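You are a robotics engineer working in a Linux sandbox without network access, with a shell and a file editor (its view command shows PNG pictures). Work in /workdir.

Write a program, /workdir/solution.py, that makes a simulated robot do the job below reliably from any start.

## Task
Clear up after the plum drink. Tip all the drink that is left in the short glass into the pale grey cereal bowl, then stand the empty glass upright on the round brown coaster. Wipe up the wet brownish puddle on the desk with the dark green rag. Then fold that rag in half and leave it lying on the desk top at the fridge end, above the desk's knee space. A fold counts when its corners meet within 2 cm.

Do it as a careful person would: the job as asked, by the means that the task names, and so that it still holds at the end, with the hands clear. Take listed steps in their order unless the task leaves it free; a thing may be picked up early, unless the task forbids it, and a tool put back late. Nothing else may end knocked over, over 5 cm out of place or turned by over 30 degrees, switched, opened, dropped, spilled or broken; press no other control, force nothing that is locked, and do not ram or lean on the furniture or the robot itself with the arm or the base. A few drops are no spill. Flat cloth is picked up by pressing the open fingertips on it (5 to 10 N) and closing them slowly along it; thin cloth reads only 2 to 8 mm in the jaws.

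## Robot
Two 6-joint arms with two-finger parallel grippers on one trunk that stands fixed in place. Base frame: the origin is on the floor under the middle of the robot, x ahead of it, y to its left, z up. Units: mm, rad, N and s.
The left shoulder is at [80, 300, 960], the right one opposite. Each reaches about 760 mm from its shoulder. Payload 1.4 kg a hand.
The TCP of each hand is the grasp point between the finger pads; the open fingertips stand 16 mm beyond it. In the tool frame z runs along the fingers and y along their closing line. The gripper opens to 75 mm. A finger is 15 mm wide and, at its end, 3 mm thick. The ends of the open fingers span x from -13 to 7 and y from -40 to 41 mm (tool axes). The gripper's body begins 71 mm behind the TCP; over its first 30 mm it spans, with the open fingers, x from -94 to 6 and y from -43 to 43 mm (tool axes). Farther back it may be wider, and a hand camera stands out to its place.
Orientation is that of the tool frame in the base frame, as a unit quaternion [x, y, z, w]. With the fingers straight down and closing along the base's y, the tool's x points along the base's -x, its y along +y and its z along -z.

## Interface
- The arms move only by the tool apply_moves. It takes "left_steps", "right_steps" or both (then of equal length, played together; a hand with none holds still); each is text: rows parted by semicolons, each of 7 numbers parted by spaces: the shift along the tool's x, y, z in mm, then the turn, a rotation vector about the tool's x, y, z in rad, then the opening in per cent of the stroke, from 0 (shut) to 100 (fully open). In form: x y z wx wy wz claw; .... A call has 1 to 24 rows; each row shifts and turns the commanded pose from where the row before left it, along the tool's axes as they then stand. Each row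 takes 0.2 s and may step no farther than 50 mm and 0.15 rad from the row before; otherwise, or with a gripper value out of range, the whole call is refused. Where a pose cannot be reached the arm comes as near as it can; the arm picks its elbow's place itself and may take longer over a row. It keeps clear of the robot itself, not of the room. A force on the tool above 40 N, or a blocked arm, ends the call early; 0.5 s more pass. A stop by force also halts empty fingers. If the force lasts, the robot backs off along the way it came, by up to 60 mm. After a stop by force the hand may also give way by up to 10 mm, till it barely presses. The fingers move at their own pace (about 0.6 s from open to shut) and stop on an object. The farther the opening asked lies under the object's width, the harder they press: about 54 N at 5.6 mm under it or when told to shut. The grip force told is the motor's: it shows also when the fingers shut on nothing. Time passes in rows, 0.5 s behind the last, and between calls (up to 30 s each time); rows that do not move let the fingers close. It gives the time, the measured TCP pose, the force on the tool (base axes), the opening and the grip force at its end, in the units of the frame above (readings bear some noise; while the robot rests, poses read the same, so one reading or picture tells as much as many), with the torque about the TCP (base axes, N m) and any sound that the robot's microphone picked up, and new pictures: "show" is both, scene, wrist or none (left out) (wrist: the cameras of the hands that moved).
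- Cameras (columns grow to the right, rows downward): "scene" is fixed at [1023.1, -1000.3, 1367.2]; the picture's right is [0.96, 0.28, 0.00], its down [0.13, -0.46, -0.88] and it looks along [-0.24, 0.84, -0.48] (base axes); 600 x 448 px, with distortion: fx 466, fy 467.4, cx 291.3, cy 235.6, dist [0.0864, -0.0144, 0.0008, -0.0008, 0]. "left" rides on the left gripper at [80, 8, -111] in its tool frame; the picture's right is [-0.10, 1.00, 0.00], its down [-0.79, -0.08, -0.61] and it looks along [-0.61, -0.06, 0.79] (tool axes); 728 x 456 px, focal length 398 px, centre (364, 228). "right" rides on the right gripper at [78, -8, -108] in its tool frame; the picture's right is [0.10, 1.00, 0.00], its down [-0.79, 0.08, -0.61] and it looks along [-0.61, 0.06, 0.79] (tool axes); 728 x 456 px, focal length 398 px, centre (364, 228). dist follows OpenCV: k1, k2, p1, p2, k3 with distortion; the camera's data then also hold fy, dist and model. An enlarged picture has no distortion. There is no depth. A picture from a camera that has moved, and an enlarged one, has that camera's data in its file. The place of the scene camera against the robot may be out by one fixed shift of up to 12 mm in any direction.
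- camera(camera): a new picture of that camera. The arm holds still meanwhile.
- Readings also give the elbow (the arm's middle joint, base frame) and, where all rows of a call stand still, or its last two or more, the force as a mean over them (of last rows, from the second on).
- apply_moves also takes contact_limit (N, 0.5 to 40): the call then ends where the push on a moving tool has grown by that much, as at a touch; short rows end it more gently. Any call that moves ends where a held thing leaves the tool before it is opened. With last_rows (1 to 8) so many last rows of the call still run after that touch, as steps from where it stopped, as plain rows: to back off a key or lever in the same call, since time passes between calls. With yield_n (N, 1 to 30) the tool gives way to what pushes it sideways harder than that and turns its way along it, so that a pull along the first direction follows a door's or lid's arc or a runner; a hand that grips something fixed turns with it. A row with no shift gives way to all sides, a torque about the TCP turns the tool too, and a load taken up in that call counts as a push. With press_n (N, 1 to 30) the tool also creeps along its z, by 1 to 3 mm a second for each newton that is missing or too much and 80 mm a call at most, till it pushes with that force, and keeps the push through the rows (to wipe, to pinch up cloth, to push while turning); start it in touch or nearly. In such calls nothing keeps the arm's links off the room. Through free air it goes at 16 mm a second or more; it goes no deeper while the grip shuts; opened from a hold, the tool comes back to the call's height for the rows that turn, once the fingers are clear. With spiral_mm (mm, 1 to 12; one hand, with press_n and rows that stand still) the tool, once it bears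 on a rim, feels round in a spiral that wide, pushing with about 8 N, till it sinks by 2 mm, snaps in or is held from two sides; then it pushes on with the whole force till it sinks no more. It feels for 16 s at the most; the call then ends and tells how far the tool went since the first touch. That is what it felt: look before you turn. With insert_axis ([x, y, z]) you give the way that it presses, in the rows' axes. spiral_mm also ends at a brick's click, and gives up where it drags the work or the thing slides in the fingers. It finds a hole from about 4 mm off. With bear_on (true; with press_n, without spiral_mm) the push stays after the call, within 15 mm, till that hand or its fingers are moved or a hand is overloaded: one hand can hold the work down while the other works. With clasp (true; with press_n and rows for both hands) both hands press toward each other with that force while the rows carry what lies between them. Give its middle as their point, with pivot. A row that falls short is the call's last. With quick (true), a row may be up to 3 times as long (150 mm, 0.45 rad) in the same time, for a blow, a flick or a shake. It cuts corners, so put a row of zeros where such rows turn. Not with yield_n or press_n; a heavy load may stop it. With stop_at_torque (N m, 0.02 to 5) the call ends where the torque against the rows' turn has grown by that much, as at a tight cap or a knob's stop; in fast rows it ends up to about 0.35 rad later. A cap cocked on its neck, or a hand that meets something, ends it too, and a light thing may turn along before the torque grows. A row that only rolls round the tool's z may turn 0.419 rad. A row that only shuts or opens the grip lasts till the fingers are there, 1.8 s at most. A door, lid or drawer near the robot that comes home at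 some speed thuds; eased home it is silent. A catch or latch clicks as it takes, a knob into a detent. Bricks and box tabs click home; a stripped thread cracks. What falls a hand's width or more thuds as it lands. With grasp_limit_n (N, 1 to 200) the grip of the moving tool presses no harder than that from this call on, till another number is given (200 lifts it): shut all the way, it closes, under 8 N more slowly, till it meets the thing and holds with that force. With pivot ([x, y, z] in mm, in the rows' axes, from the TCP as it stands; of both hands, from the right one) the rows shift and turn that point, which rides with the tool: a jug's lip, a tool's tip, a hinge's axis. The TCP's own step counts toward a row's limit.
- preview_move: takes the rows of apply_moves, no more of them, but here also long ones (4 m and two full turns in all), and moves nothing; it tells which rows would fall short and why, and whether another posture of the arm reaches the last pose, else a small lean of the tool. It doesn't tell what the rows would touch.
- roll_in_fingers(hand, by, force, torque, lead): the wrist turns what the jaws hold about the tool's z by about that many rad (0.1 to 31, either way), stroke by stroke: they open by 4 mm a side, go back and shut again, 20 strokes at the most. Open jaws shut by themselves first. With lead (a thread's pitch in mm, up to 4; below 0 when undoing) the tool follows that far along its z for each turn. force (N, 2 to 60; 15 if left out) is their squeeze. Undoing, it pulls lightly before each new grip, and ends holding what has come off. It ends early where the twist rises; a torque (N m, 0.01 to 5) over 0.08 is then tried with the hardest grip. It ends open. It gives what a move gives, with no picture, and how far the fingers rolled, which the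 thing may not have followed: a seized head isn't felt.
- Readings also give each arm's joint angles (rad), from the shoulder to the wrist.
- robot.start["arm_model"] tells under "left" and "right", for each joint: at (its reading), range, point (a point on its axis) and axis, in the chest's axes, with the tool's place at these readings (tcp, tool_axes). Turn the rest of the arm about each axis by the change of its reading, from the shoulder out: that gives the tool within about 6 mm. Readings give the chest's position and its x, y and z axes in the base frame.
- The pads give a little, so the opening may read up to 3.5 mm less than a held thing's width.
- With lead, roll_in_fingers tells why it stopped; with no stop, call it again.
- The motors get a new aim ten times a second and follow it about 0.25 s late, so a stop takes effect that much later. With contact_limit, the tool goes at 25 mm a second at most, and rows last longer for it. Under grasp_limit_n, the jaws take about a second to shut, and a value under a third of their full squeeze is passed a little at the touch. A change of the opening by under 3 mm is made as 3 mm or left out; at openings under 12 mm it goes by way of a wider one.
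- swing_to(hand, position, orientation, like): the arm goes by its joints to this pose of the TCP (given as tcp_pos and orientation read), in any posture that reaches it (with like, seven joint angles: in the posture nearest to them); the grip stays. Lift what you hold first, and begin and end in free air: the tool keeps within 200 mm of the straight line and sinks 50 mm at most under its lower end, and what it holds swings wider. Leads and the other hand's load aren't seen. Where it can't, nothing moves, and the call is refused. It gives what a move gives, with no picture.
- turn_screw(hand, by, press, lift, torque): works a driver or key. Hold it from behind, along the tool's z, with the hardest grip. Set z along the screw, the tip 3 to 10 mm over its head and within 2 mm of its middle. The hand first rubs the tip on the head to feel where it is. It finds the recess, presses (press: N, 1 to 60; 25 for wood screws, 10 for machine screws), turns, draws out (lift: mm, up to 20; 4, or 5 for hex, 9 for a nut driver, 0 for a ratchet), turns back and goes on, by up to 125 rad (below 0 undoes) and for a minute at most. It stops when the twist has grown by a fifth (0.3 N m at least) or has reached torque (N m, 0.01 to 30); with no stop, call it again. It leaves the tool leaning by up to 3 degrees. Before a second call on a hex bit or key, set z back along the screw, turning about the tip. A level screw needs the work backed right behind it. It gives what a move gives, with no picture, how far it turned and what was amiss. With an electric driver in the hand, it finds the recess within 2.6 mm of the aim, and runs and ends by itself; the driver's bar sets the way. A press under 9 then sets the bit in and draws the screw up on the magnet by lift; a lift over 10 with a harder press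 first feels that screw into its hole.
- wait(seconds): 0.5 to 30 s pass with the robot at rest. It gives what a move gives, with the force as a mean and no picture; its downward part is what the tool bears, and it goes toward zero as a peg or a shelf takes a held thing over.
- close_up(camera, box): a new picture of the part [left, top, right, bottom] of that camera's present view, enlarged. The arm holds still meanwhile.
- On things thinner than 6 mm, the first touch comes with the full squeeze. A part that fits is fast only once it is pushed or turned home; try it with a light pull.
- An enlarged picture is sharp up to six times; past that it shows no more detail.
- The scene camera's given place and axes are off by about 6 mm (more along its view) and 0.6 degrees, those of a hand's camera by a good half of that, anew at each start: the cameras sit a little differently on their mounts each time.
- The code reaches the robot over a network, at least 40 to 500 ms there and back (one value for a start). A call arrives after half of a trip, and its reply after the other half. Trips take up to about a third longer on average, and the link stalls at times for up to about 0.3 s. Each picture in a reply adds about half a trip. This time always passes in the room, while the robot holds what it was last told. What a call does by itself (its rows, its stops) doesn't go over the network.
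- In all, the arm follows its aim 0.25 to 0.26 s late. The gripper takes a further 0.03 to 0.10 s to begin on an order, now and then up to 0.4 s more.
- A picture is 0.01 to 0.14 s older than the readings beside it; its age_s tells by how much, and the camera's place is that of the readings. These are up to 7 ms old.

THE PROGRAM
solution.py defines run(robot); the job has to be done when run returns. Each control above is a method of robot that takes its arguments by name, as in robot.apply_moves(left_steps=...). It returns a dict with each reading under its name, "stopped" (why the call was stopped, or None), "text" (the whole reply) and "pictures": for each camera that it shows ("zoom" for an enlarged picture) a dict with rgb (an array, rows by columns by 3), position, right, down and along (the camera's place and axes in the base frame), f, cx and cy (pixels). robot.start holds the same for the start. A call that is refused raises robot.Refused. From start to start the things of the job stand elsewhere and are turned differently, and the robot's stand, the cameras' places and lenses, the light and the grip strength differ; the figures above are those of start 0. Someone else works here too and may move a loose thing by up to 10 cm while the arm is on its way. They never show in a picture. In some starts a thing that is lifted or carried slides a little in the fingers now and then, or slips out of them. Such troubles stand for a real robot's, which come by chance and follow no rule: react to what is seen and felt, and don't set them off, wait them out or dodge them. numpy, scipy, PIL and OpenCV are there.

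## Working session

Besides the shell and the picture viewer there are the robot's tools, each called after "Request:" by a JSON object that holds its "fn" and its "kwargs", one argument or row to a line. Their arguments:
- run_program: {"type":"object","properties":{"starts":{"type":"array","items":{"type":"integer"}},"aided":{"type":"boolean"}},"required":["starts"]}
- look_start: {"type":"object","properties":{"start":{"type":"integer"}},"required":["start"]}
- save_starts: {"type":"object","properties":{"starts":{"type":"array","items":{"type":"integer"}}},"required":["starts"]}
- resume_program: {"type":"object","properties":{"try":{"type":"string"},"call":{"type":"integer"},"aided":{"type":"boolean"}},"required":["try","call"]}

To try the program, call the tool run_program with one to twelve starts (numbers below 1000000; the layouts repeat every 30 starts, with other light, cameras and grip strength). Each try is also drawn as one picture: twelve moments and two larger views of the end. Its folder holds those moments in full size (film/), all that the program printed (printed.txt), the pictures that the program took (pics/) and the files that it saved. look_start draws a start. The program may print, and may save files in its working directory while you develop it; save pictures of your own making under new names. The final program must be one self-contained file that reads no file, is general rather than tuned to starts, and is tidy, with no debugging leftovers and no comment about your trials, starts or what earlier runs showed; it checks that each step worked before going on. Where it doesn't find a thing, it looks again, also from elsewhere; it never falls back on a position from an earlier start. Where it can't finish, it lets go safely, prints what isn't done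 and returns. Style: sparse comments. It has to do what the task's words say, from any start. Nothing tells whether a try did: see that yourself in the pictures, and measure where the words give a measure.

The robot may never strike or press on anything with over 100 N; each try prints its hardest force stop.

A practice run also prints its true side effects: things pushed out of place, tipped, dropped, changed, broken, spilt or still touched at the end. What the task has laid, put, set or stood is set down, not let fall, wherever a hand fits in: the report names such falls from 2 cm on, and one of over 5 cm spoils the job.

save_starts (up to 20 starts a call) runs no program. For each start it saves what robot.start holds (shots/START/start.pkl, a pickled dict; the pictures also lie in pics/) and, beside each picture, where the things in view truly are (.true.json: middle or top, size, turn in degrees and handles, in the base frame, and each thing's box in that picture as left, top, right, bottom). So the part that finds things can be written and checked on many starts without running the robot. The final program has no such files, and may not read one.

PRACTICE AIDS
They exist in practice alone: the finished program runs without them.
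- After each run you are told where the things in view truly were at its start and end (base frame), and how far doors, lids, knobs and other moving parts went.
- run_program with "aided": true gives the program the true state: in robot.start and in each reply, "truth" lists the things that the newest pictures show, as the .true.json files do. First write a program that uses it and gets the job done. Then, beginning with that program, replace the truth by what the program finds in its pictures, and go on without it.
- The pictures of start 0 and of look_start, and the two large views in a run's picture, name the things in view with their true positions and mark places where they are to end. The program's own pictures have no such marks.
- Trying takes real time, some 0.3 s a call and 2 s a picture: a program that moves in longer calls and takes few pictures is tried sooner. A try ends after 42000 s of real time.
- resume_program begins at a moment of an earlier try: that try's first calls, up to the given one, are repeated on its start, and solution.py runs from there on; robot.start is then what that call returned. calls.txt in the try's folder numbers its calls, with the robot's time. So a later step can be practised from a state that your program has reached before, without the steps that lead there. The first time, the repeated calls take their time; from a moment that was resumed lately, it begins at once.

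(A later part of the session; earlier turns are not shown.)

```bash
cd /workdir && cat src/h_cloth.py
```

```text
class Cloth:
    """The work with the rag. It lies doubled, with its open side toward the fridge."""

    def __init__(self, desk):
        self.desk, self.arms, self.left = desk, desk.arms, desk.left
        self.overshoot = np.zeros((2, 3))

    def find(self):
        desk, arm = self.desk, self.left
        lookouts, seen = desk.lookouts(arm), []
        for _ in range(12):
            last = desk.places.pop("rag", None)
            if last is None and not lookouts:
                break
            view = desk.look(arm, lookouts.pop(0) if last is None else arm.vantage(last, 150 + 30 * len(seen), 330 + 25 * len(seen), below=9))
            points, real = rag_outline(view, desk.edges) or (None, np.zeros(0, bool))
            if real.sum() < 100:
                continue
            rag = Rag(points[real])
            desk.places["rag"] = rag.middle
            if last is not None and (real.mean() > 0.7 or len(seen) > 1):
                return rag
            seen.append(rag)
        raise Unfinished("the rag was not found")

    def slide(self, rag, path):
        """Press the open fingertips on the rag and take it through these middles and turns."""
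        arm, bias = self.left, bearing(np.mean([middle for middle, _ in path], axis=0) - self.left.shoulder) - (rag.turn + path[-1][1]) / 2

        def pose(middle, turn, height=0):
            R = aim(bias + turn, pitch)
            return at(middle, height) - R @ TIP, R, STROKE
        for pitch in range(68, 39, -4):
            if arm.reaches([pose(rag.middle, rag.turn, 50)] + [pose(*stop, 50) for stop in path]):
                break
        move({arm: [pose(rag.middle, rag.turn, 70), pose(rag.middle, rag.turn, 28)]}, rest=1)
        settle({arm: pose(rag.middle, rag.turn, 25)}, within=3)
        move({arm: [pose(rag.middle, rag.turn)]}, step=5)
        grip = at(arm.pose[0] + arm.pose[1] @ TIP, 0) - rag.middle
        move({arm: [pose(middle + grip, turn) for middle, turn in path]}, step=12, rest=1)
        middle, turn = path[-1]
        lag = middle + grip - at(arm.pose[0] + arm.pose[1] @ TIP, 0)
        move({arm: [pose(middle + grip + lag, turn)]}, step=10, rest=1)
        move({arm: [pose(middle + grip + 0.3 * lag, turn, 20), pose(middle + grip, turn, 60)]}, step=10)
        self.desk.places["rag"] = middle

    def room(self, middle, half=92):
        """The place nearest to this one where the rag is on the desk and clear of the bowl and the coaster."""
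        spots = middle + grid((120, 5), (120, 5), (0, 1))
        free = (spots[:, 0] > self.desk.edges[0] + half + 8) & (spots[:, 1] < self.desk.edges[1] - half - 20)
        for kind, radius in (("bowl", 58), ("coaster", 60)):
            free &= length(np.maximum(np.abs(spots - self.desk.places[kind])[:, :2] - half, 0)) > radius
        return spots[np.argmin(length(spots - middle) + 1000 * ~free)]

    def wet(self):
        """Points of the desk that are still wet."""
        desk = self.desk
        view = desk.look(self.left, self.left.vantage(desk.places["puddle"], 170, 270))
        things = [(desk.places["coaster"], 62), (desk.places["bowl"], 80)]
        open_desk = np.all([length(view.ground - spot) > radius for spot, radius in things], axis=0)
        open_desk &= (view.ground[..., 0] > desk.edges[0] + 5) & (length(view.ground - desk.places["puddle"]) < 130)
        rag = rag_outline(view, desk.edges)
        if rag is not None:
            cover = cv2.fillConvexPoly(np.zeros(open_desk.shape, np.uint8), cv2.convexHull(view.px(rag[0] + LAYER * UP).astype(np.int32)), 1)
            open_desk &= cv2.dilate(cover, np.ones((15, 15))) == 0
        blobs = view.blobs(open_desk & (view.red > 0.06) & (view.blue < -0.05) & (view.light > 0.4), least=25)
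        return view.ground[np.any(blobs, axis=0)] if blobs else np.zeros((0, 3))

    def wipe(self):
        desk = self.desk
        if "puddle" not in desk.places:
            raise Unfinished("the puddle was not found")
        middle = desk.places["puddle"]
        for _ in range(4):
            strokes = [(0, -20), (20, 25), (20, -20), (-20, 25), (-20, -20), (0, 25), (0, -20)]
            self.slide(self.find(), [(self.room(middle + (*stroke, 0)), 0) for stroke in strokes] + [(self.room(at((middle[0], middle[1] + 170), 0)), 0)])
            wet = self.wet()
            if len(wet) < 60:
                return
            middle = wet.mean(axis=0)
        raise Unfinished("some of the puddle is left")

    def place(self):
        """Lay the rag as near to the fridge, and as square to the desk, as lets both hands reach its corners."""
        def reached(middle, turn):
            return all(arm.reaches([(middle + way * level(turn) + 90 * level(turn + 90) + 50 * UP - R @ TIP, R)])
                       for arm, way in zip(self.arms, (-70, 90)) for R in [aim(turn + HEADINGS[arm.side], 43)])
        front, side = self.desk.edges
        spots = [(self.room(at((front + half + 20, y), 0), half), turn)
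                 for turn, half in ((0, 92), (12, 106)) for y in np.arange(min(120, side - 140), 69, -10)]
        middle, turn = next((spot for spot in spots if reached(*spot)), spots[-1])
        for _ in range(3):
            rag = self.find()
            if length(rag.middle - middle) < 14 and abs(rag.turn - turn) < 6:
                return rag
            self.slide(rag, [(middle, turn + 2)])
        return self.find()

    def seams(self, rag):
        """How far the upper layer ends short of the lower one at the two corners."""
        pose = self.left.vantage(rag.corners[:2].mean(axis=0), 130, 160, below=19, facing=rag.turn - 75)
        view = self.desk.look(self.left, (*pose, STROKE))
        corners = [find_corner(view, rag, k, rag.corners[k]) for k in (0, 1)]
        return np.array([find_seam(view, rag, k, rag.corners[k] if corner is None else corner) for k, corner in enumerate(corners)])

    def fingers(self, arm, spot, heading, opening=0.0, lean=0.0):
        """The steepest pose in reach that has the fingertip nearer to the rag's middle at this spot."""
        for pitch in range(STEEPEST[arm.side], 29, -2):
            R = rot(level(heading) * np.radians(lean)) @ aim(heading, pitch)
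            p = spot - R @ (TIP - (0, opening / 2, 0))
            if arm.reaches([(p + 12 * UP + 14 * unit(at(p, 0) - arm.shoulder), R)]):
                break
        return p, R

    def swing(self, rag, corners, angle, lift=0.0):
        """The hands' poses with the upper layer turned up by this angle about the fold, away from these corners."""
        turned, shrink = np.radians(angle), 1 - 0.12 * np.sin(np.radians(2 * angle)) ** 2
        shift = (13 + lift + 120 * shrink * np.sin(turned)) * UP - 138 * (1 - shrink * np.cos(turned)) * rag.out
        return {arm: self.fingers(arm, corner + LANDING[arm.side] @ np.array([rag.along, -rag.out]) + shift,
                                  rag.turn + HEADINGS[arm.side] + angle / 180 * turn)
                for arm, corner, turn in zip(self.arms, corners, (-15, 8))}

    def follow(self, stages, **pace):
        move({arm: [stage[arm] for stage in stages] for arm in self.arms}, **pace)

    def peek(self, rag, guesses):
        """Where each hand's camera sees its corner lie on the desk, or None if one is not there."""
        stage = self.swing(rag, guesses, 10, 10)
        self.follow([stage], step=14, rest=1)
        settle(stage, within=5, tries=1)
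        self.follow([stage], rest=2)
        corners = [find_corner(arm.look(), rag, k, guesses[k] + self.overshoot[k]) for k, arm in enumerate(self.arms)]
        return None if any(corner is None for corner in corners) else corners - self.overshoot

    def scoop(self, rag, tops):
        """Pick up the upper layer's corners: one finger holds it down, the other sweeps the corner against that."""
        poses = {}
        for arm, corner in zip(self.arms, tops):
            heading = rag.turn + HEADINGS[arm.side]
            poses[arm] = self.fingers(arm, corner - SWEEP * level(heading + 90), heading, 40, lean=LEAN)

        def stage(height, opening=40.0):
            return {arm: (p + height * UP - R[:, 1] * (40 - opening) / 2, R, opening) for arm, (p, R) in poses.items()}
        self.follow([stage(35)], step=15, rest=2)
        settle(stage(25))
        self.follow([stage(PRESS)], step=5, rest=2)
        self.follow([stage(PRESS, 13)], step=2)
        self.follow([{arm: (p, R, 0) for arm, (p, R, _) in stage(PRESS, 6).items()}], step=9, rest=1)
        return all(1 < arm.opening < 6 for arm in self.arms)

    def release(self):
        for height, step in ((2, 3), (30, 10)):
            self.follow([{arm: (p + height * UP + R[:, 1] * (22 - arm.claw) / 2, R, 22) for arm in self.arms for p, R in [arm.target]}], step=step, rest=1)

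    def lay(self, rag, corners):
        self.follow([self.swing(rag, corners, 0, 8)], step=10, rest=1)
        settle(self.swing(rag, corners, 0, 6), within=2.5, tries=2)
        self.follow([self.swing(rag, corners, 0)], step=4, rest=1)
        self.release()

    def pick_up(self, rag, shorts):
        """Lift the upper layer alone by its two corners. Gives the corners of the lower one, or None."""
        self.desk.travel({arm: (p + 90 * UP + 50 * unit(arm.shoulder - at(p, 0)), R, 40) for arm, (p, R) in self.swing(rag, rag.corners, 0).items()})
        self.overshoot = np.zeros((2, 3))
        outer = self.peek(rag, rag.corners)
        if outer is None:
            return None
        # From so low down the cameras tell directions well, and distances less well than the view from above.
        ways = np.array([level(rag.turn + HEADINGS[arm.side]) for arm in self.arms])
        self.overshoot = 0.7 * ways * np.sum((outer - rag.corners[:2]) * ways, axis=1, keepdims=True)
        outer = outer - self.overshoot
        tops = outer - shorts[:, None] * rag.out
        if not self.scoop(rag, tops):
            return self.release()
        lower = self.peek(rag, outer)
        return self.lay(rag, tops) if lower is None else lower

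    def turn_over(self, rag, lower):
        """Open the rag as far as there is room and fold it corner on corner. Gives the place of the lower corners."""
        def clear(angle):
            things = np.array([self.desk.places[kind] for kind in ("bowl", "coaster")])
            return all(arm.reaches([(p, R)]) and (p[2] > DESK + 125 or length(at(p, 0) - things).min() > 105)
                       for arm, (p, R) in self.swing(rag, lower, angle).items())
        angles = [25, 40, 55, 70, 85]
        while angles[-1] < 175 and clear(angles[-1] + 15):
            angles.append(angles[-1] + 15)
        self.follow([self.swing(rag, lower, angle) for angle in angles], step=14, rest=2)
        self.follow([self.swing(rag, lower, angle) for angle in angles[::-1]], step=14)
        seen = self.peek(rag, lower)
        lower = lower if seen is None else seen
        self.lay(rag, lower)
        return lower

    def gap(self, rag, lower):
        """How far apart the corners lie at the most."""
        outer = self.peek(rag, lower)
        self.desk.park(*self.arms)
        rag = self.find()
        beyond = (rag.corners[:2] if outer is None else outer) - lower
        aside = max(-beyond[0] @ rag.along, beyond[1] @ rag.along, 0)
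        return np.hypot(aside, max(*(beyond @ rag.out), *self.seams(rag)))

    def fold(self):
        for _ in range(3):
            rag = self.place()
            lower = self.pick_up(rag, self.seams(rag))
            done = lower is not None and self.gap(rag, self.turn_over(rag, lower)) < 18
            self.desk.park(*self.arms)
            if done:
                return
        raise Unfinished("the rag's corners do not meet")


SWEEP, LEAN, PRESS = 26, 2, 3


def run(robot):
    desk = Desk(robot)
    try:
        desk.survey()
        Glass(desk).clear_away()
        cloth = Cloth(desk)
        cloth.wipe()
        cloth.fold()
    except Unfinished as why:
        print("Not done:", why)
```

```bash
cd /workdir && cat src/c_view.py src/d_calib.py
```

```text
class View:
    """A hand camera's picture, with colours relative to those of the desk top."""

    def __init__(self, picture, arm):
        self.arm, self.q, self.raw, self.opening = arm, arm.q, arm.raw, arm.opening
        self.told = (np.array(picture["position"], float),
                     orthonormal(np.c_[picture["right"], picture["down"], picture["along"]]))
        self.f, self.centre = picture["f"], np.array([picture["cx"], picture["cy"]]) - 0.5
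        self.rgb = cv2.GaussianBlur(picture["rgb"].astype(np.float32), (0, 0), 0.7) + 1
        self.place()
        self.survey()

    def place(self, errors=None):
        errors = self.arm.errors if errors is None else errors
        turn, shift = self.arm.correction(self.q, errors)
        axes = turn @ self.told[1]
        self.origin, self.axes = turn @ self.told[0] + shift + axes @ errors[9:12], axes @ rot(errors[12:])
        self.tool = turn @ self.raw[0] + shift, turn @ self.raw[1]

    def survey(self):
        height, width = self.rgb.shape[:2]
        hand = np.zeros((height, width), np.uint8)
        for sign in (-1, 1):
            finger = np.array([(6, 0, 17), (6, 4, 17), (-13, 0, 17), (6, 25, -56), (-30, 25, -56), (-55, 0, -60)], float)
            finger[:, 1] = sign * (finger[:, 1] + self.opening / 2)
            cv2.fillConvexPoly(hand, cv2.convexHull(self.tool_px(finger).astype(np.int32)), 1)
        hand[int(self.tool_px(np.array([(6, 0, -56.0)]))[0, 1]) - 12:] = 1
        hand = cv2.dilate(hand, np.ones((5, 5) if self.arm.errors.any() else (31, 31)))
        hand[:3] = hand[:, :3] = hand[:, -3:] = 1
        self.free = 1 - hand.astype(np.float32)
        pixels = np.dstack(np.meshgrid(np.arange(width), np.arange(height)))
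        self.ground = self.on(pixels, DESK)
        x, y = self.ground[..., 0], self.ground[..., 1]
        self.near = (self.ray(pixels)[..., 2] < 0) & (np.abs(x - 730) < 350) & (np.abs(y + 80) < 520) & (hand == 0)
        colours = self.rgb[self.near] if self.near.any() else self.rgb.reshape(-1, 3)
        low, high = np.percentile(colours[:, 1], [70, 97])
        relative = self.rgb / np.median(colours[(colours[:, 1] >= low) & (colours[:, 1] <= high)], axis=0)
        self.light = relative[..., 1].copy()
        smooth = cv2.GaussianBlur(relative, (0, 0), 0.8)
        self.red, self.blue = (2 * (smooth[..., k] - smooth[..., 1]) / (smooth[..., k] + smooth[..., 1]) for k in (0, 2))

    def px(self, points):
        v = (points - self.origin) @ self.axes
        return self.f * v[..., :2] / np.maximum(v[..., 2:], 1) + self.centre

    def tool_px(self, points):
        return self.px(self.tool[0] + points @ self.tool[1].T)

    def ray(self, pixels):
        v = (pixels - self.centre) / self.f
        return np.concatenate([v, np.ones_like(v[..., :1])], axis=-1) @ self.axes.T

    def on(self, pixels, z):
        ray = self.ray(pixels)
        return self.origin + ray * (z - self.origin[2]) / np.minimum(ray[..., 2:], -1e-3)

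    def blobs(self, mask, least=40):
        n, labels, stats, _ = cv2.connectedComponentsWithStats((mask & self.near).astype(np.uint8))
        return [labels == k for k in range(1, n) if stats[k, cv2.CC_STAT_AREA] >= least]

    def outline(self, blob, height=0.0):
        """A blob's outline on a level plane, and which of its points are real edges and not cut-offs."""
        contours = cv2.findContours(blob.astype(np.uint8), cv2.RETR_EXTERNAL, cv2.CHAIN_APPROX_NONE)[0]
        pixels = max(contours, key=len)[:, 0]
        clear = cv2.erode(self.near.astype(np.uint8), np.ones((5, 5)))
        return self.on(pixels, DESK + height), clear[pixels[:, 1], pixels[:, 0]] > 0

    def lines(self):
        grey = cv2.GaussianBlur(self.light, (0, 0), 0.7)
        grey = np.clip(210 * grey, 0, 255).astype(np.uint8)
        found = cv2.createLineSegmentDetector(0, 0.8, 0.6, 1.0).detect(grey)[0]
        ends = np.zeros((0, 2, 2)) if found is None else found.reshape(-1, 2, 2)
        ends = ends[length(ends[:, 0] - ends[:, 1]) > 70]
        return ends[sample(self.free, ends.mean(axis=1, keepdims=True))[:, 0] > 0.5] if len(ends) else ends


def sample(image, pixels):
    return cv2.remap(image, pixels.astype(np.float32), None, cv2.INTER_LINEAR)


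def area_and_middle(outline):
    m = cv2.moments(outline[:, :2].astype(np.float32))
    return m["m00"], np.array([m["m10"], m["m01"]]) / max(m["m00"], 1e-6)


def ring_score(view, kind, centres, gap):
    """How well a level ring at each of these centres fits the rim of the glass, bowl or coaster."""
    ring = circle(RADII[kind], 48)
    pixels = view.px(centres[:, None] + ring)
    tangent = unit(np.roll(pixels, -1, axis=1) - np.roll(pixels, 1, axis=1))
    out = gap * np.dstack([-tangent[..., 1], tangent[..., 0]])

    def step(image):
        return sample(image, pixels - out) - sample(image, pixels + out)
    if kind == "glass":
        sides = np.minimum(sample(view.light, pixels - 1.6 * out), sample(view.light, pixels + 1.6 * out))
        fit = np.tanh((sides - sample(view.light, pixels)) / 0.12)
    elif kind == "bowl":
        far = unit(centres - view.origin)[:, :2] @ ring[:, :2].T > -10
        inside, outside = sample(view.blue, pixels - 1.5 * out), sample(view.blue, pixels + 2 * out)
        pale = (np.maximum(inside, outside * ~far) > 0.025) & (sample(view.red, pixels - 2 * out) > -0.02)
        fit = pale * np.tanh(step(view.red) / 0.06 + np.where(far, step(view.blue) / 0.1, step(view.light) / 0.2))
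    else:
        fit = np.tanh(step(view.red) / 0.2) * (sample(view.blue, pixels - 2 * out) < -0.08)
    seen = sample(view.free, pixels) > 0.99
    return (fit * seen).sum(axis=1) / np.maximum(seen.sum(axis=1), 0.7 * len(ring))


def grid(*spans):
    return np.stack(np.meshgrid(*[np.arange(-half, half + step / 2, step) for half, step in spans]), -1).reshape(-1, 3)


def fit_ring(view, kind, guesses):
    """The best centre for a rim among or near these guesses, and its score."""
    scores = np.concatenate([ring_score(view, kind, part, 2.2) for part in np.array_split(guesses, len(guesses) // 8000 + 1)])
    centre = guesses[scores.argmax()]
    for size, gap in ((1.5, 2.0), (0.6, 1.6), (0.25, 1.4)):
        along = unit(centre - view.origin)
        across = unit(np.cross(along, UP))
        moves = grid((4 * size, size), (4 * size, size), (16 * size, 4 * size)) @ np.array([across, np.cross(along, across), along])
        scores = ring_score(view, kind, centre + moves, gap)
        centre = centre + moves[scores.argmax()]
    return centre, scores.max()


def find_rim(view, kind, near=None, least=0.5):
    """The centre of the rim of the glass, bowl or coaster, or None. It looks ever farther from where it is expected."""
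    close, wide = {"glass": (grid((32, 2), (26, 2), (8, 8)), grid((130, 2.5), (130, 2), (0, 1))),
                   "coaster": (grid((45, 3), (45, 3), (0, 1)), grid((130, 4), (130, 4), (0, 1))),
                   "bowl": (grid((30, 3), (30, 3), (0, 1)), grid((140, 5), (140, 5), (0, 1)))}[kind]
    if kind == "bowl":
        searches = [([(700, -120)], grid((180, 5), (280, 5), (0, 1)))]
    else:
        searches = [([outline.mean(axis=0) for outline, _ in brown_patches(view)[kind]], close)]
    if near is not None:
        searches = [([near], close), ([near], wide), *searches]
    best = None, least
    view.score = 0
    for seeds, moves in searches:
        if seeds and best[1] < 0.6:
            found = fit_ring(view, kind, np.vstack([at(seed, HEIGHTS[kind]) + moves for seed in seeds]))
            view.score = max(view.score, found[1])
            best = max(best, found, key=lambda fit: fit[1] * (fit[0] is None or near is None or 1 - length(at(fit[0], 0) - at(near, 0)) / 600))
    return best[0]


def find_place(view, kind, near=None, least=0.5):
    """Where on the desk the glass, bowl or coaster stands, or None."""
    centre = find_rim(view, kind, near, least)
    if centre is not None and kind != "glass":
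        centre = view.on(view.px(centre), DESK + HEIGHTS[kind])
    return None if centre is None else at(centre, 0)


def find_seat(view, mouth, axis, across=4):
    """The middle of the held glass's rim and its axis in the tool's frame, near those expected, or None."""
    dark = cv2.GaussianBlur(view.light, (0, 0), 4) / view.light - 1
    ahead, side = np.cross([0, 1, 0], axis), np.array([0.0, 1.0, 0.0])
    ring, tilt = circle(RADII["glass"], 40), 0.0
    ring = ring[np.abs(ring[:, 1]) < 0.93 * RADII["glass"]] @ np.array([ahead, side, axis])
    for blur, spans, tilts in ((1.6, ((16, 2), (across, 1), (28, 0.8)), np.arange(-15, 16, 3)), (0.7, ((3, 0.5), (1, 0.5), (1.5, 0.3)), np.arange(-3, 4))):
        image, moves = np.tanh(cv2.GaussianBlur(dark, (0, 0), blur) * blur / 0.03), mouth + grid(*spans) @ np.array([ahead, side, axis])
        tilts = tilt + tilts
        scores = np.array([sample(image, view.tool_px(moves[:, None] + ring @ rot(side * np.radians(tilt)).T)).mean(axis=1) for tilt in tilts])
        k, j = np.unravel_index(scores.argmax(), scores.shape)
        mouth, tilt = moves[j], tilts[k]
    view.score = scores.max()
    return (mouth, rot(side * np.radians(tilt)) @ axis) if scores.max() > 0.4 else None


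def brown_patches(view):
    """Outlines of the drink in the glass, of the coaster and of the puddle."""
    patches = {"glass": [], "coaster": [], "puddle": []}
    grain = view.light / cv2.GaussianBlur(view.light, (0, 0), 2.5)
    for blob in view.blobs(view.red > 0.105, least=100):
        core = cv2.erode(blob.astype(np.uint8), np.ones((5, 5))) > 0
        if core.sum() < 20:
            continue
        red, blue, light = (np.median(channel[core]) for channel in (view.red, view.blue, view.light))
        if light < 0.45 and red > 0.22 and blue > -0.85 * red:
            patches["glass"].append(view.outline(blob, HEIGHTS["drink"]))
        elif red > 0.235 and np.std(grain[core]) > 0.035:
            patches["coaster"].append(view.outline(blob, HEIGHTS["coaster"]))
        elif light > 0.3 and blue < -0.6 * red:
            patches["puddle"].append(view.outline(blob))
    return patches


def find_patch(view, kind):
    """The middle of a brown patch, if all of it is in view."""
    whole = [(*area_and_middle(outline), outline[0, 2]) for outline, real in brown_patches(view)[kind] if real.mean() > 0.97]
    area, middle, z = max(whole, key=lambda found: found[0], default=(0, None, 0))
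    return np.r_[middle, z] if area > 1000 else None



def find_drink(view, near, floor=0.0):
    """The glass's place from the width of the drink in it, seen from the side."""
    distance, heading = length(at(near, floor + 26) - view.origin), bearing(near - view.origin)
    size = view.f * 35 / distance
    mask = cv2.morphologyEx(((view.red > 0.12) & (view.free > 0)).astype(np.uint8), cv2.MORPH_CLOSE, np.ones((3, 9)))
    n, labels, stats, middles = cv2.connectedComponentsWithStats(mask)
    bands = [k for k in range(1, n) if stats[k, cv2.CC_STAT_AREA] > 0.15 * size ** 2
             and length(middles[k] - view.px(at(near, floor + 26))) < 0.6 * size]
    if not bands:
        return None
    rays = view.ray(np.argwhere(labels == max(bands, key=lambda k: stats[k, cv2.CC_STAT_AREA]))[:, ::-1])
    sides = np.arctan2(rays @ level(heading + 90), rays @ level(heading))
    return at(view.origin + 34.2 / np.sin(np.ptp(sides) / 2) * level(heading + np.degrees(sides.min() + sides.max()) / 2), 0)


def find_empty(view, near, floor):
    """The empty glass's place from its rim, seen from the side."""
    p, R = view.tool
    seat = find_seat(view, R.T @ (at(near, HEIGHTS["glass"] + floor) - p), R[2], across=8)
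    return None if seat is None else at(p + R @ seat[0], 0)

def fingertip_pixels(views):
    """Where the two open fingertips show. They alone stay dark in all the views."""
    light = np.sort([view.light for view in views], axis=0)[-2]
    expected = views[0].tool_px(FINGERTIPS)
    tips = []
    for u, v in expected.astype(int):
        window = cv2.resize(light[v - 40:v + 50, u - 45:u + 45], None, fx=4, fy=4, interpolation=cv2.INTER_CUBIC)
        limit = (np.percentile(window, 5) + np.percentile(window, 60)) / 2
        _, labels = cv2.connectedComponents((window < limit).astype(np.uint8))
        finger = np.argwhere(labels == np.bincount(labels[-1][labels[-1] > 0], minlength=2).argmax())
        if not len(finger):
            raise Unfinished("a hand camera does not show the fingertips")
        end = finger[finger[:, 0] <= finger[:, 0].min() + 6]
        tips.append((np.array([end[:, 1].mean(), end[:, 0].min()]) + 0.5) / 4 - 0.5 + [u - 45, v - 40])
    return np.array(tips)


def sightings(view, rough):
    """What a view shows: (thing, height, pixel, its tolerance, distance or None)."""
    found = []
    for name in ("puddle", "coaster", "glass") if rough else ("puddle",):
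        spot = find_patch(view, name)
        if spot is not None:
            found.append((name, spot, view.px(spot), 4.0 if name == "glass" else 1.0, None))
    for name in () if rough else RADII:
        spot = find_rim(view, name)
        if spot is not None:
            found.append((name, at(spot, HEIGHTS[name]), view.px(spot), 1.0, length(spot - view.origin)))
    return found


def calibrate(views):
    """Fit the arms' errors to the fingertips, the room's straight edges and the things in view. Gives their places."""
    arms = list(views)
    every = [view for arm in arms for view in views[arm]]
    tips = {arm: fingertip_pixels(views[arm]) for arm in arms}
    lines = [view.lines() for view in every]
    count = 15 * len(arms)

    def misfit(x, tolerance):
        errors = dict(zip(arms, x[:count].reshape(-1, 15) * Arm.SPREAD))
        spots = {name: mark + np.r_[shift, 0] for (name, mark), shift in zip(marks.items(), x[count:].reshape(-1, 2))}
        terms = []
        for view, ends, things in zip(every, lines, seen):
            view.place(errors[view.arm])
            normals = unit(np.cross(view.ray(ends[:, 0]), view.ray(ends[:, 1])))
            skew = normals[np.arange(len(ends)), np.abs(normals).argmin(axis=1)]
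            terms.append(skew * length(ends[:, 0] - ends[:, 1]))
            for name, _, pixel, slack, distance in things:
                terms.append((view.px(spots[name]) - pixel) / slack)
                if distance:
                    terms.append([(length(spots[name] - view.origin) / distance - 1) / 0.012])
        terms = np.concatenate(terms) / tolerance
        terms = np.sign(terms) * np.sqrt(2 * np.log1p(terms ** 2 / 2)) * min(tolerance, 2)
        ends = [(views[arm][0].tool_px(FINGERTIPS) - tips[arm]).ravel() / 3 for arm in arms]
        return np.concatenate([terms, *ends, x[:count]])

    for rough, tolerances in ((True, (30, 8, 2)), (False, (4, 1))):
        seen = [sightings(view, rough) for view in every]
        flat = [thing for things in seen for thing in things]
        marks = {name: np.median([thing[1] for thing in flat if thing[0] == name], axis=0) for name, *_ in flat}
        x = np.concatenate([arm.errors / Arm.SPREAD for arm in arms] + [np.zeros(2 * len(marks))])
        for tolerance in tolerances:
            x = least_squares(misfit, x, args=(tolerance,), max_nfev=10).x
        for arm, errors in zip(arms, x[:count].reshape(-1, 15) * Arm.SPREAD):
            arm.errors = errors
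        for view in every:
            view.place()
            view.survey()
    return {name: at(mark[:2] + shift, 0) for (name, mark), shift in zip(marks.items(), x[count:].reshape(-1, 2))}
```

```bash
cd /workdir && cat src/e_rag.py src/f_job.py src/g_glass.py
```

```text
def desk_edges(views):
    """The x of the desk's front edge and the y of its left edge: the innermost long lines round its top."""
    ends = np.array([view.on(ends, DESK) for view in views for ends in view.lines() if (view.ray(ends)[:, 2] < -0.15).all()])
    middle, span = ends.mean(axis=1), np.abs(ends[:, 0] - ends[:, 1])
    edges = []
    for k, inward, likely in ((0, 1, (480, 0)), (1, -1, (750, 320))):
        chosen = (np.abs(middle[:, :2] - likely) < np.roll((150, 330), k)).all(axis=1) & (span[:, k] < 0.05 * span[:, 1 - k]) & (span[:, 1 - k] > 120)
        places, lengths = inward * middle[chosen, k], span[chosen, 1 - k]
        backed = places[(np.abs(places - places[:, None]) < 6) @ lengths > 650]
        if not len(backed):
            return None
        edges.append(inward * np.median(backed[backed > backed.max() - 12]))
    return edges


def rag_colour(view):
    red, blue = (cv2.GaussianBlur(channel, (0, 0), 1.2) for channel in (view.red, view.blue))
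    olive = (blue < -0.075) & (red < 0.3 - 0.35 * view.light) & (view.light < 0.8)
    typical = blue[olive & view.near & (view.light > 0.2) & (red < 0)]
    return olive & (blue < 0.5 * np.median(typical)) if len(typical) else olive


def rag_outline(view, edges):
    """Points along the rag's foot on the desk, and which of them are real edges and not cut-offs."""
    inside = (view.ground[..., 0] > edges[0] + 2) & (view.ground[..., 1] < edges[1] - 2) & view.near
    olive = cv2.morphologyEx((inside & rag_colour(view)).astype(np.uint8), cv2.MORPH_OPEN, np.ones((3, 3)))
    olive = cv2.morphologyEx(olive, cv2.MORPH_CLOSE, np.ones((7, 7))) > 0
    blobs = [blob for blob in view.blobs(olive, least=1500) if (view.red[blob] < -0.04).mean() > 0.1 and np.median(view.light[blob]) > 0.15]
    if not blobs:
        return None
    pixels = max(cv2.findContours(max(blobs, key=np.sum).astype(np.uint8), cv2.RETR_EXTERNAL, cv2.CHAIN_APPROX_NONE)[0], key=len)[:, 0]
    real = cv2.erode(inside.astype(np.uint8), np.ones((5, 5)))[pixels[:, 1], pixels[:, 0]] > 0
    points = view.on(pixels, DESK + LAYER)
    out = np.cross(np.roll(points, -8, axis=0) - np.roll(points, 8, axis=0), UP)
    out *= np.sign(np.sum(out * (points - points.mean(axis=0))))
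    far = np.sum(out * (points - view.origin), axis=1) > 0
    points = np.where(far[:, None], view.on(pixels, DESK + 2 * LAYER), view.on(pixels, DESK + 1))
    points[:, 2] = DESK
    return points, real


class Rag:
    """The rag's footprint: its corners near left, far left, far right and near right."""

    def __init__(self, points):
        (x, y), size, angle = cv2.minAreaRect(points[:, :2].astype(np.float32))
        box = np.array([at(corner, 0) for corner in cv2.boxPoints(((x, y), size, angle))])
        turn = (angle + 45) % 90 - 45
        corners = box[np.argsort([(180 - bearing(corner - at((x, y), 0)) + turn) % 360 for corner in box])]
        for reach in (30, 12, 6):
            corners = np.array([self.corner(points, corners[k], corners[k - 1], corners[(k + 1) % 4], reach) for k in range(4)])
        self.corners, self.middle = corners, corners.mean(axis=0)
        self.along = unit(corners[1] - corners[0])
        self.out = np.cross(UP, self.along)
        self.turn = bearing(self.along)
        self.width, self.depth = length(corners[1] - corners[0]), (corners[:2] - corners[2:]).mean(axis=0) @ self.out

    @staticmethod
    def corner(points, guess, before, after, reach):
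        normals, offsets = [], []
        for other in (before, after):
            way = unit(other - guess)
            side = np.cross(UP, way)
            u, v = (points - guess) @ way, (points - guess) @ side
            for span in (0.45, 0.9):
                chosen = (u > 10) & (u < span * length(other - guess)) & (np.abs(v) < reach)
                if chosen.any() and np.ptp(u[chosen]) > 40:
                    slope, offset = np.polyfit(u[chosen], v[chosen], 1)
                    break
            else:
                slope, offset = 0, 0
            normals.append((side - slope * way)[:2])
            offsets.append(offset)
        return guess + np.r_[np.linalg.solve(normals, offsets), 0]


def find_corner(view, rag, k, guess):
    """The place on the desk of the near (0) or far (1) corner of the rag's open side, close to the guess, or None."""
    cloth = cv2.GaussianBlur(rag_colour(view).astype(np.float32), (0, 0), 1)
    spots, best = at(guess, 0) + grid((30, 1), (30, 1), (0, 1)), (None, 0.5)
    view.score = 0
    for turn in rag.turn + np.arange(-12, 13, 3):
        ways, scores = (level(turn + 180 * k), level(turn - 90)), []
        for way, inward in (ways, ways[::-1]):
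            edge = spots[:, None] + np.arange(4, 36, 4)[:, None] * way + LAYER * UP * (inward @ (view.origin - guess) > 0)
            step = sum(side * sample(cloth, view.px(edge + side * gap * inward)) for side in (1, -1) for gap in (1.5, 4)) / 2
            seen = sample(view.free, view.px(edge)) > 0.99
            scores.append((step * seen).sum(axis=1) / np.maximum(seen.sum(axis=1), 5))
        scores = np.minimum(*scores) / 2 + sum(scores) / 4
        view.score = max(view.score, scores.max())
        best = max(best, (spots[scores.argmax()], scores.max()), key=lambda fit: fit[1])
    return best[0]


def find_seam(view, rag, k, corner):
    """How far short of this corner the upper layer ends. Its edge stands out brighter behind the shadow that it casts."""
    lines, reach = grid((35, 0.5), (0.3, 0.02), (0, 1)) + (25, 0, 0), np.arange(6, 60, 2)
    seam = corner + LAYER * UP + reach[:, None] * level(rag.turn + 180 * k) - (lines[:, :1] + lines[:, 1:2] * reach)[..., None] * rag.out
    inner, outer = (sample(np.log(view.light), view.px(seam + gap * rag.out)) for gap in (-1.2, 1.2))
    scores = np.tanh((inner - outer) / 0.2).mean(axis=1)
    view.score = scores.max()
    return max(lines[scores.argmax(), 0] - 3, 0.0) if scores.max() > 0.3 else 0.0


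# x, y, z, heading, pitch and roll of the poses from which the desk is first seen
LOOKOUTS = {
    "right": [(430, -320, 1010, 0, 72, 0), (450, -380, 960, 25, 66, -20), (500, -330, 930, 0, 50, 0), (520, -320, 980, 5, 58, 40),
              (470, -300, 1040, 15, 62, 0), (520, -200, 980, 25, 60, -35), (470, -120, 990, 30, 66, 0)],
    "left": [(420, 250, 1010, -10, 72, 0), (480, 140, 980, -15, 58, -40), (430, 20, 980, -40, 70, -20), (450, 120, 920, -20, 66, 0),
             (470, 60, 980, -35, 62, 35), (450, 170, 1030, -25, 62, 0), (500, 200, 960, -30, 65, 50)],
}
# how far short of the glass's middle, at what pitch and how high the hand takes it: to carry it, and to draw it nearer
GRASP = (8, 33, 42)
FAR_GRASPS = [(8, 28, 56), (8, 25, 60), (10, 22, 62)] + [(short, 20, 64) for short in range(12, 27, 2)]
# the parts of the hand that hang lowest while it pours
HOUSING = np.array([(-94, 43, -71), (-94, 43, -101), (-30, 66, -60)])
# For the rag: the hands' headings against its open edge and their steepest pitch, at which they keep clear of each other,
# and how far inside and short of the lower corners they lay the bunched upper ones.
HEADINGS, STEEPEST = {"right": 45, "left": -58}, {"right": 46, "left": 62}
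LANDING = {"right": (17, 19), "left": (-17, 12)}


class Desk:
    """The two arms and what they know of the desk."""

    def __init__(self, robot):
        self.robot = robot
        self.right, self.left = self.arms = Arm(robot, "right"), Arm(robot, "left")
        self.places, self.edges = {}, None

    @staticmethod
    def lookouts(arm):
        return [(np.array(pose[:3], float), aim(*pose[3:])) for pose in LOOKOUTS[arm.side]]

    @staticmethod
    def rise(arm):
        """The start of a path that clears the things on the desk."""
        p, R = arm.target
        if p[2] > DESK + 130:
            return []
        return next(([pose] for back in (0, 20, 40, 60, 80) for pose in [(at(p - back * unit(at(p, 0) - arm.shoulder), 140), R)]
                     if arm.reaches([pose])), [])

    def travel(self, poses, rest=0):
        for arm in poses:
            arm.relax()
        move({arm: self.rise(arm) + [pose] for arm, pose in poses.items()}, rest=rest)

    def park(self, *arms):
        self.travel({arm: self.lookouts(arm)[0] for arm in arms})

    def look(self, arm, pose):
        self.travel({arm: pose}, rest=5)
        return arm.look()

    def survey(self):
        move({arm: [(at(arm.pose[0], 220), arm.pose[1], STROKE)] for arm in self.arms})
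        views = {arm: [] for arm in self.arms}
        for poses in zip(*map(self.lookouts, self.arms)):
            move({arm: [pose] for arm, pose in zip(self.arms, poses)}, step=35, turn=0.13, rest=5)
            for arm in self.arms:
                views[arm].append(arm.look())
        self.places = calibrate(views)
        self.edges = desk_edges(views[self.right] + views[self.left])
        if self.edges is None:
            raise Unfinished("the desk's edges were not found")
        found = [rag_outline(view, self.edges) for view in views[self.left]]
        found = [points[real] for points, real in filter(None, found) if real.sum() > 100]
        if found:
            self.places["rag"] = Rag(np.vstack(found)).middle
        self.park(*self.arms)

    def locate(self, arm, kind, distance, height):
        """Where the glass, bowl or coaster stands now: seen from close by, after a search if it has gone."""
        lookouts, seen = self.lookouts(arm), None
        for _ in range(12):
            last = self.places.pop(kind, None)
            if last is None and not lookouts:
                break
            view = self.look(arm, lookouts.pop(0) if last is None else arm.vantage(last, distance, height))
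            seen = seen if last is None else last
            spot = find_place(view, kind, seen, least=0.45)
            if spot is not None:
                self.places[kind] = spot
                if last is not None and length(spot - last) < 40:
                    return spot
        raise Unfinished(f"the {kind} was not found")


class Glass:
    """The right hand's work with the glass. The left hand's camera watches the bowl and the coaster."""

    def __init__(self, desk):
        self.desk, self.arm = desk, desk.right
        self.full, self.floor = True, 0.0
        self.mouth = self.axis = None

    def held(self):
        return self.arm.claw == 0 and 55 < self.arm.opening < 73.5

    def grasp(self, spot, short, pitch, height):
        heading = bearing(spot - self.arm.shoulder)
        return at(spot - short * level(heading), height + self.floor), aim(heading, pitch)

    def take(self):
        """Grasp the glass low down. If it stands too far off for that, draw it nearer first."""
        arm, desk = self.arm, self.desk
        for _ in range(7):
            spot = desk.locate(arm, "glass", *((290, 190) if self.full else (230, 210)))
            self.floor = 6.0 * (length(spot - desk.places.get("coaster", 0)) < 60)
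            plan = next((plan for plan in [GRASP] + FAR_GRASPS if arm.reaches([self.grasp(spot, *plan)])), None)
            if plan is None:
                raise Unfinished("the glass stands out of reach")
            (p, R), ahead = self.grasp(spot, *plan), unit(spot - arm.shoulder)
            move({arm: [(p - 70 * ahead + 70 * UP, R, STROKE), (p - 70 * ahead + 12 * UP, R)]}, rest=2)
            settle({arm: (p - 70 * ahead, R)})
            move({arm: []}, rest=2)
            view = arm.look()
            seen = find_drink(view, spot, self.floor) if self.full else find_empty(view, spot, self.floor)
            if seen is None or length(seen - spot) > 15:
                continue
            p = p + (seen - spot) - max((seen - spot) @ ahead, 0) * ahead
            settle({arm: (p - 70 * ahead, R)})
            move({arm: [(p, R)]}, step=10, rest=2)
            move({arm: [(p, R, 0)]}, rest=1)
            if self.held() and plan == GRASP:
                here, axes = arm.pose
                self.mouth, self.axis = axes.T @ (at(seen, HEIGHTS["glass"] + self.floor) - here) * (1, 0, 1), unit(axes[2] * (1, 0, 1))
                return
            if self.held():
                pull = (length(seen - arm.shoulder) - 690) * ahead
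                move({arm: [(p + 12 * UP, R), (p + 12 * UP - pull, R), (p - pull, R)]}, step=6, rest=2)
                p, desk.places["glass"] = p - pull, seen - pull
            self.let_go()
        raise Unfinished("the glass could not be grasped")

    def let_go(self):
        arm = self.arm
        p, R = arm.target
        move({arm: [(p, R, STROKE)]}, rest=1)
        back = unit(arm.shoulder - at(p, 0))
        move({arm: [(p + 25 * UP + 10 * back, R), (p + 80 * UP + 45 * back, R)]}, step=10)

    def check_seat(self):
        """See how the glass sits in the fingers now."""
        if not self.held():
            raise Interrupted("the glass left the fingers")
        view = self.arm.look()
        self.mouth, self.axis = find_seat(view, self.mouth, self.axis) or (self.mouth, self.axis)
        return view

    def facing(self, heading):
        """The hand's axes with the glass upright."""
        return aim(heading, np.degrees(np.arcsin(-self.axis[2])))

    def over(self, spot, height):
        """The hand's pose with the glass's foot this high over a spot."""
        R = self.facing(bearing(spot - self.arm.shoulder))
        return at(spot, height + HEIGHTS["glass"]) - R @ self.mouth, R

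    def foot(self):
        p, R = self.arm.pose
        return p + R @ (self.mouth - HEIGHTS["glass"] * self.axis)

    def lift(self):
        arm, start = self.arm, at(self.foot(), 0)
        back = unit(arm.shoulder - start)
        high = start + max(0, length(start - arm.shoulder) - 640) * back
        move({arm: [self.over(start + 0.1 * (high - start), 35), self.over(high, 135)]}, step=15, rest=1)
        settle({arm: self.over(high, 115)}, within=10, tries=2)
        move({arm: []}, rest=2)
        self.check_seat()

    def tipped(self, bowl, side, back, tilt):
        """The hand's pose with the glass tilted toward one side and its lip over the bowl."""
        heading = bearing(bowl - self.arm.shoulder)
        tip = rot(np.radians(tilt) * np.cross(UP, level(side)))
        swing = rot(UP * np.radians(heading - bearing((tip @ self.facing(0))[:, 2])))
        R = swing @ tip @ self.facing(0)
        lip = bowl + 5 * swing @ level(side) - (back + 0.9 * max(0, 55 - tilt)) * level(heading)
        hanging = (HEIGHTS["glass"] - self.mouth @ self.axis) * np.cos(np.radians(tilt)) + 36 * np.sin(np.radians(tilt))
        height = HEIGHTS["bowl"] + max(70, hanging + 42 - 0.25 * tilt, 6 - (HOUSING @ R[2]).min())
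        return at(lip - R @ self.mouth - min(1, tilt / 50) * RADII["glass"] * swing @ tip @ level(side), height), R

    def way_to_pour(self, bowl):
        """The side to which the glass is tipped, how far short of the bowl's middle, and the steepest tilt."""
        for most in (114, 109, 104):
            for back in (0, 10, -10, 20, -20, 30, 40):
                for side in range(65, 91 if back else 86, 5):
                    if self.arm.reaches([self.tipped(bowl, side, back, tilt) for tilt in (0, 20, 35, 55, 70, 85, 100, most)]):
                        return side, back, most
        raise Unfinished("the bowl stands out of reach")

    def pour(self):
        arm, desk = self.arm, self.desk
        for _ in range(4):
            bowl = desk.locate(desk.left, "bowl", 380, 280)
            side, back, most = self.way_to_pour(bowl)
            move({arm: [self.tipped(bowl, side, back, tilt) for tilt in (0, 20, 35)]}, step=15, turn=0.07, rest=2)
            settle({arm: self.tipped(bowl, side, back, 35)}, within=4)
            self.check_seat()
            seen = find_place(desk.left.look(), "bowl", bowl, least=0.3)
            if seen is not None and length(seen - bowl) < 15:
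                break
            self.withdraw(bowl, side, back, (35, 20, 0))
        else:
            raise Unfinished("the bowl does not stay in its place")
        # A brisk turn keeps the drink from running down the glass's side.
        move({arm: [self.tipped(bowl, side, back, tilt) for tilt in np.linspace(35, most, int((most - 35) / 7.5) + 2)[1:]]},
             step=40, turn=0.149, rest=15)
        self.withdraw(bowl, side, back, (90, 65, 40, 20, 0))
        view = self.check_seat()
        self.full = find_drink(view, self.foot(), self.foot()[2] - DESK) is not None

    def withdraw(self, bowl, side, back, tilts):
        poses = [self.tipped(bowl, side, back + 35 - 0.2 * tilt, tilt) for tilt in tilts]
        move({self.arm: [(p + 22 * UP, R) for p, R in poses]}, step=20, turn=0.14, rest=3)

    def set_down(self, spot, floor):
        arm = self.arm
        settle({arm: self.over(spot, floor + 34)}, within=2, tries=2)
        settle({arm: self.over(spot, floor + 19)}, within=2, tries=1)
        self.check_seat()
        height = floor - 2
        for _ in range(3):
            move({arm: [self.over(spot, height)]}, step=5, rest=2)
            gap = self.foot()[2] - DESK - floor
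            if gap < 3:
                break
            height -= min(gap + 1, 8)
        self.desk.places["glass"] = spot
        self.let_go()

    def bring(self, spot):
        p, R = self.over(spot, 60)
        move({self.arm: [(at(p, self.arm.target[0][2] - DESK), R), (p, R)]}, step=20, rest=3)

    def stand(self):
        """Set the glass on the coaster, and see whether it is well on it."""
        arm, desk = self.arm, self.desk
        for _ in range(4):
            coaster = desk.locate(desk.left, "coaster", 340, 260)
            self.bring(coaster)
            self.check_seat()
            seen = find_place(desk.left.look(), "coaster", coaster, least=0.3)
            if seen is not None and length(seen - coaster) < 12:
                break
            move({arm: [self.over(coaster, 130)]})
        else:
            raise Unfinished("the coaster does not stay in its place")
        self.set_down(coaster, 6)
        desk.park(desk.left)
        spot = desk.locate(arm, "glass", 230, 210)
        seen = find_place(arm.look(), "coaster", coaster, least=0.35)
        desk.places["coaster"] = coaster if seen is None else seen
        return length(spot - desk.places["coaster"]) < 16

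    def clear_away(self):
        for _ in range(6):
            try:
                if not self.held():
                    self.take()
                self.lift()
                for _ in range(3):
                    if self.full:
                        self.pour()
                if self.full:
                    raise Unfinished("some drink stays in the glass")
                if self.stand():
                    return self.desk.park(self.arm)
            except Interrupted:
                if self.arm.claw == 0 and not self.held():
                    self.desk.places["glass"] = at(self.foot(), 0)
                    self.let_go()
        raise Unfinished("the glass does not stand on the coaster")

    def give_up(self):
        """Put the glass back where it was taken."""
        if self.held():
            self.lift()
            self.bring(self.desk.places["glass"])
            self.set_down(self.desk.places["glass"], self.floor)
```

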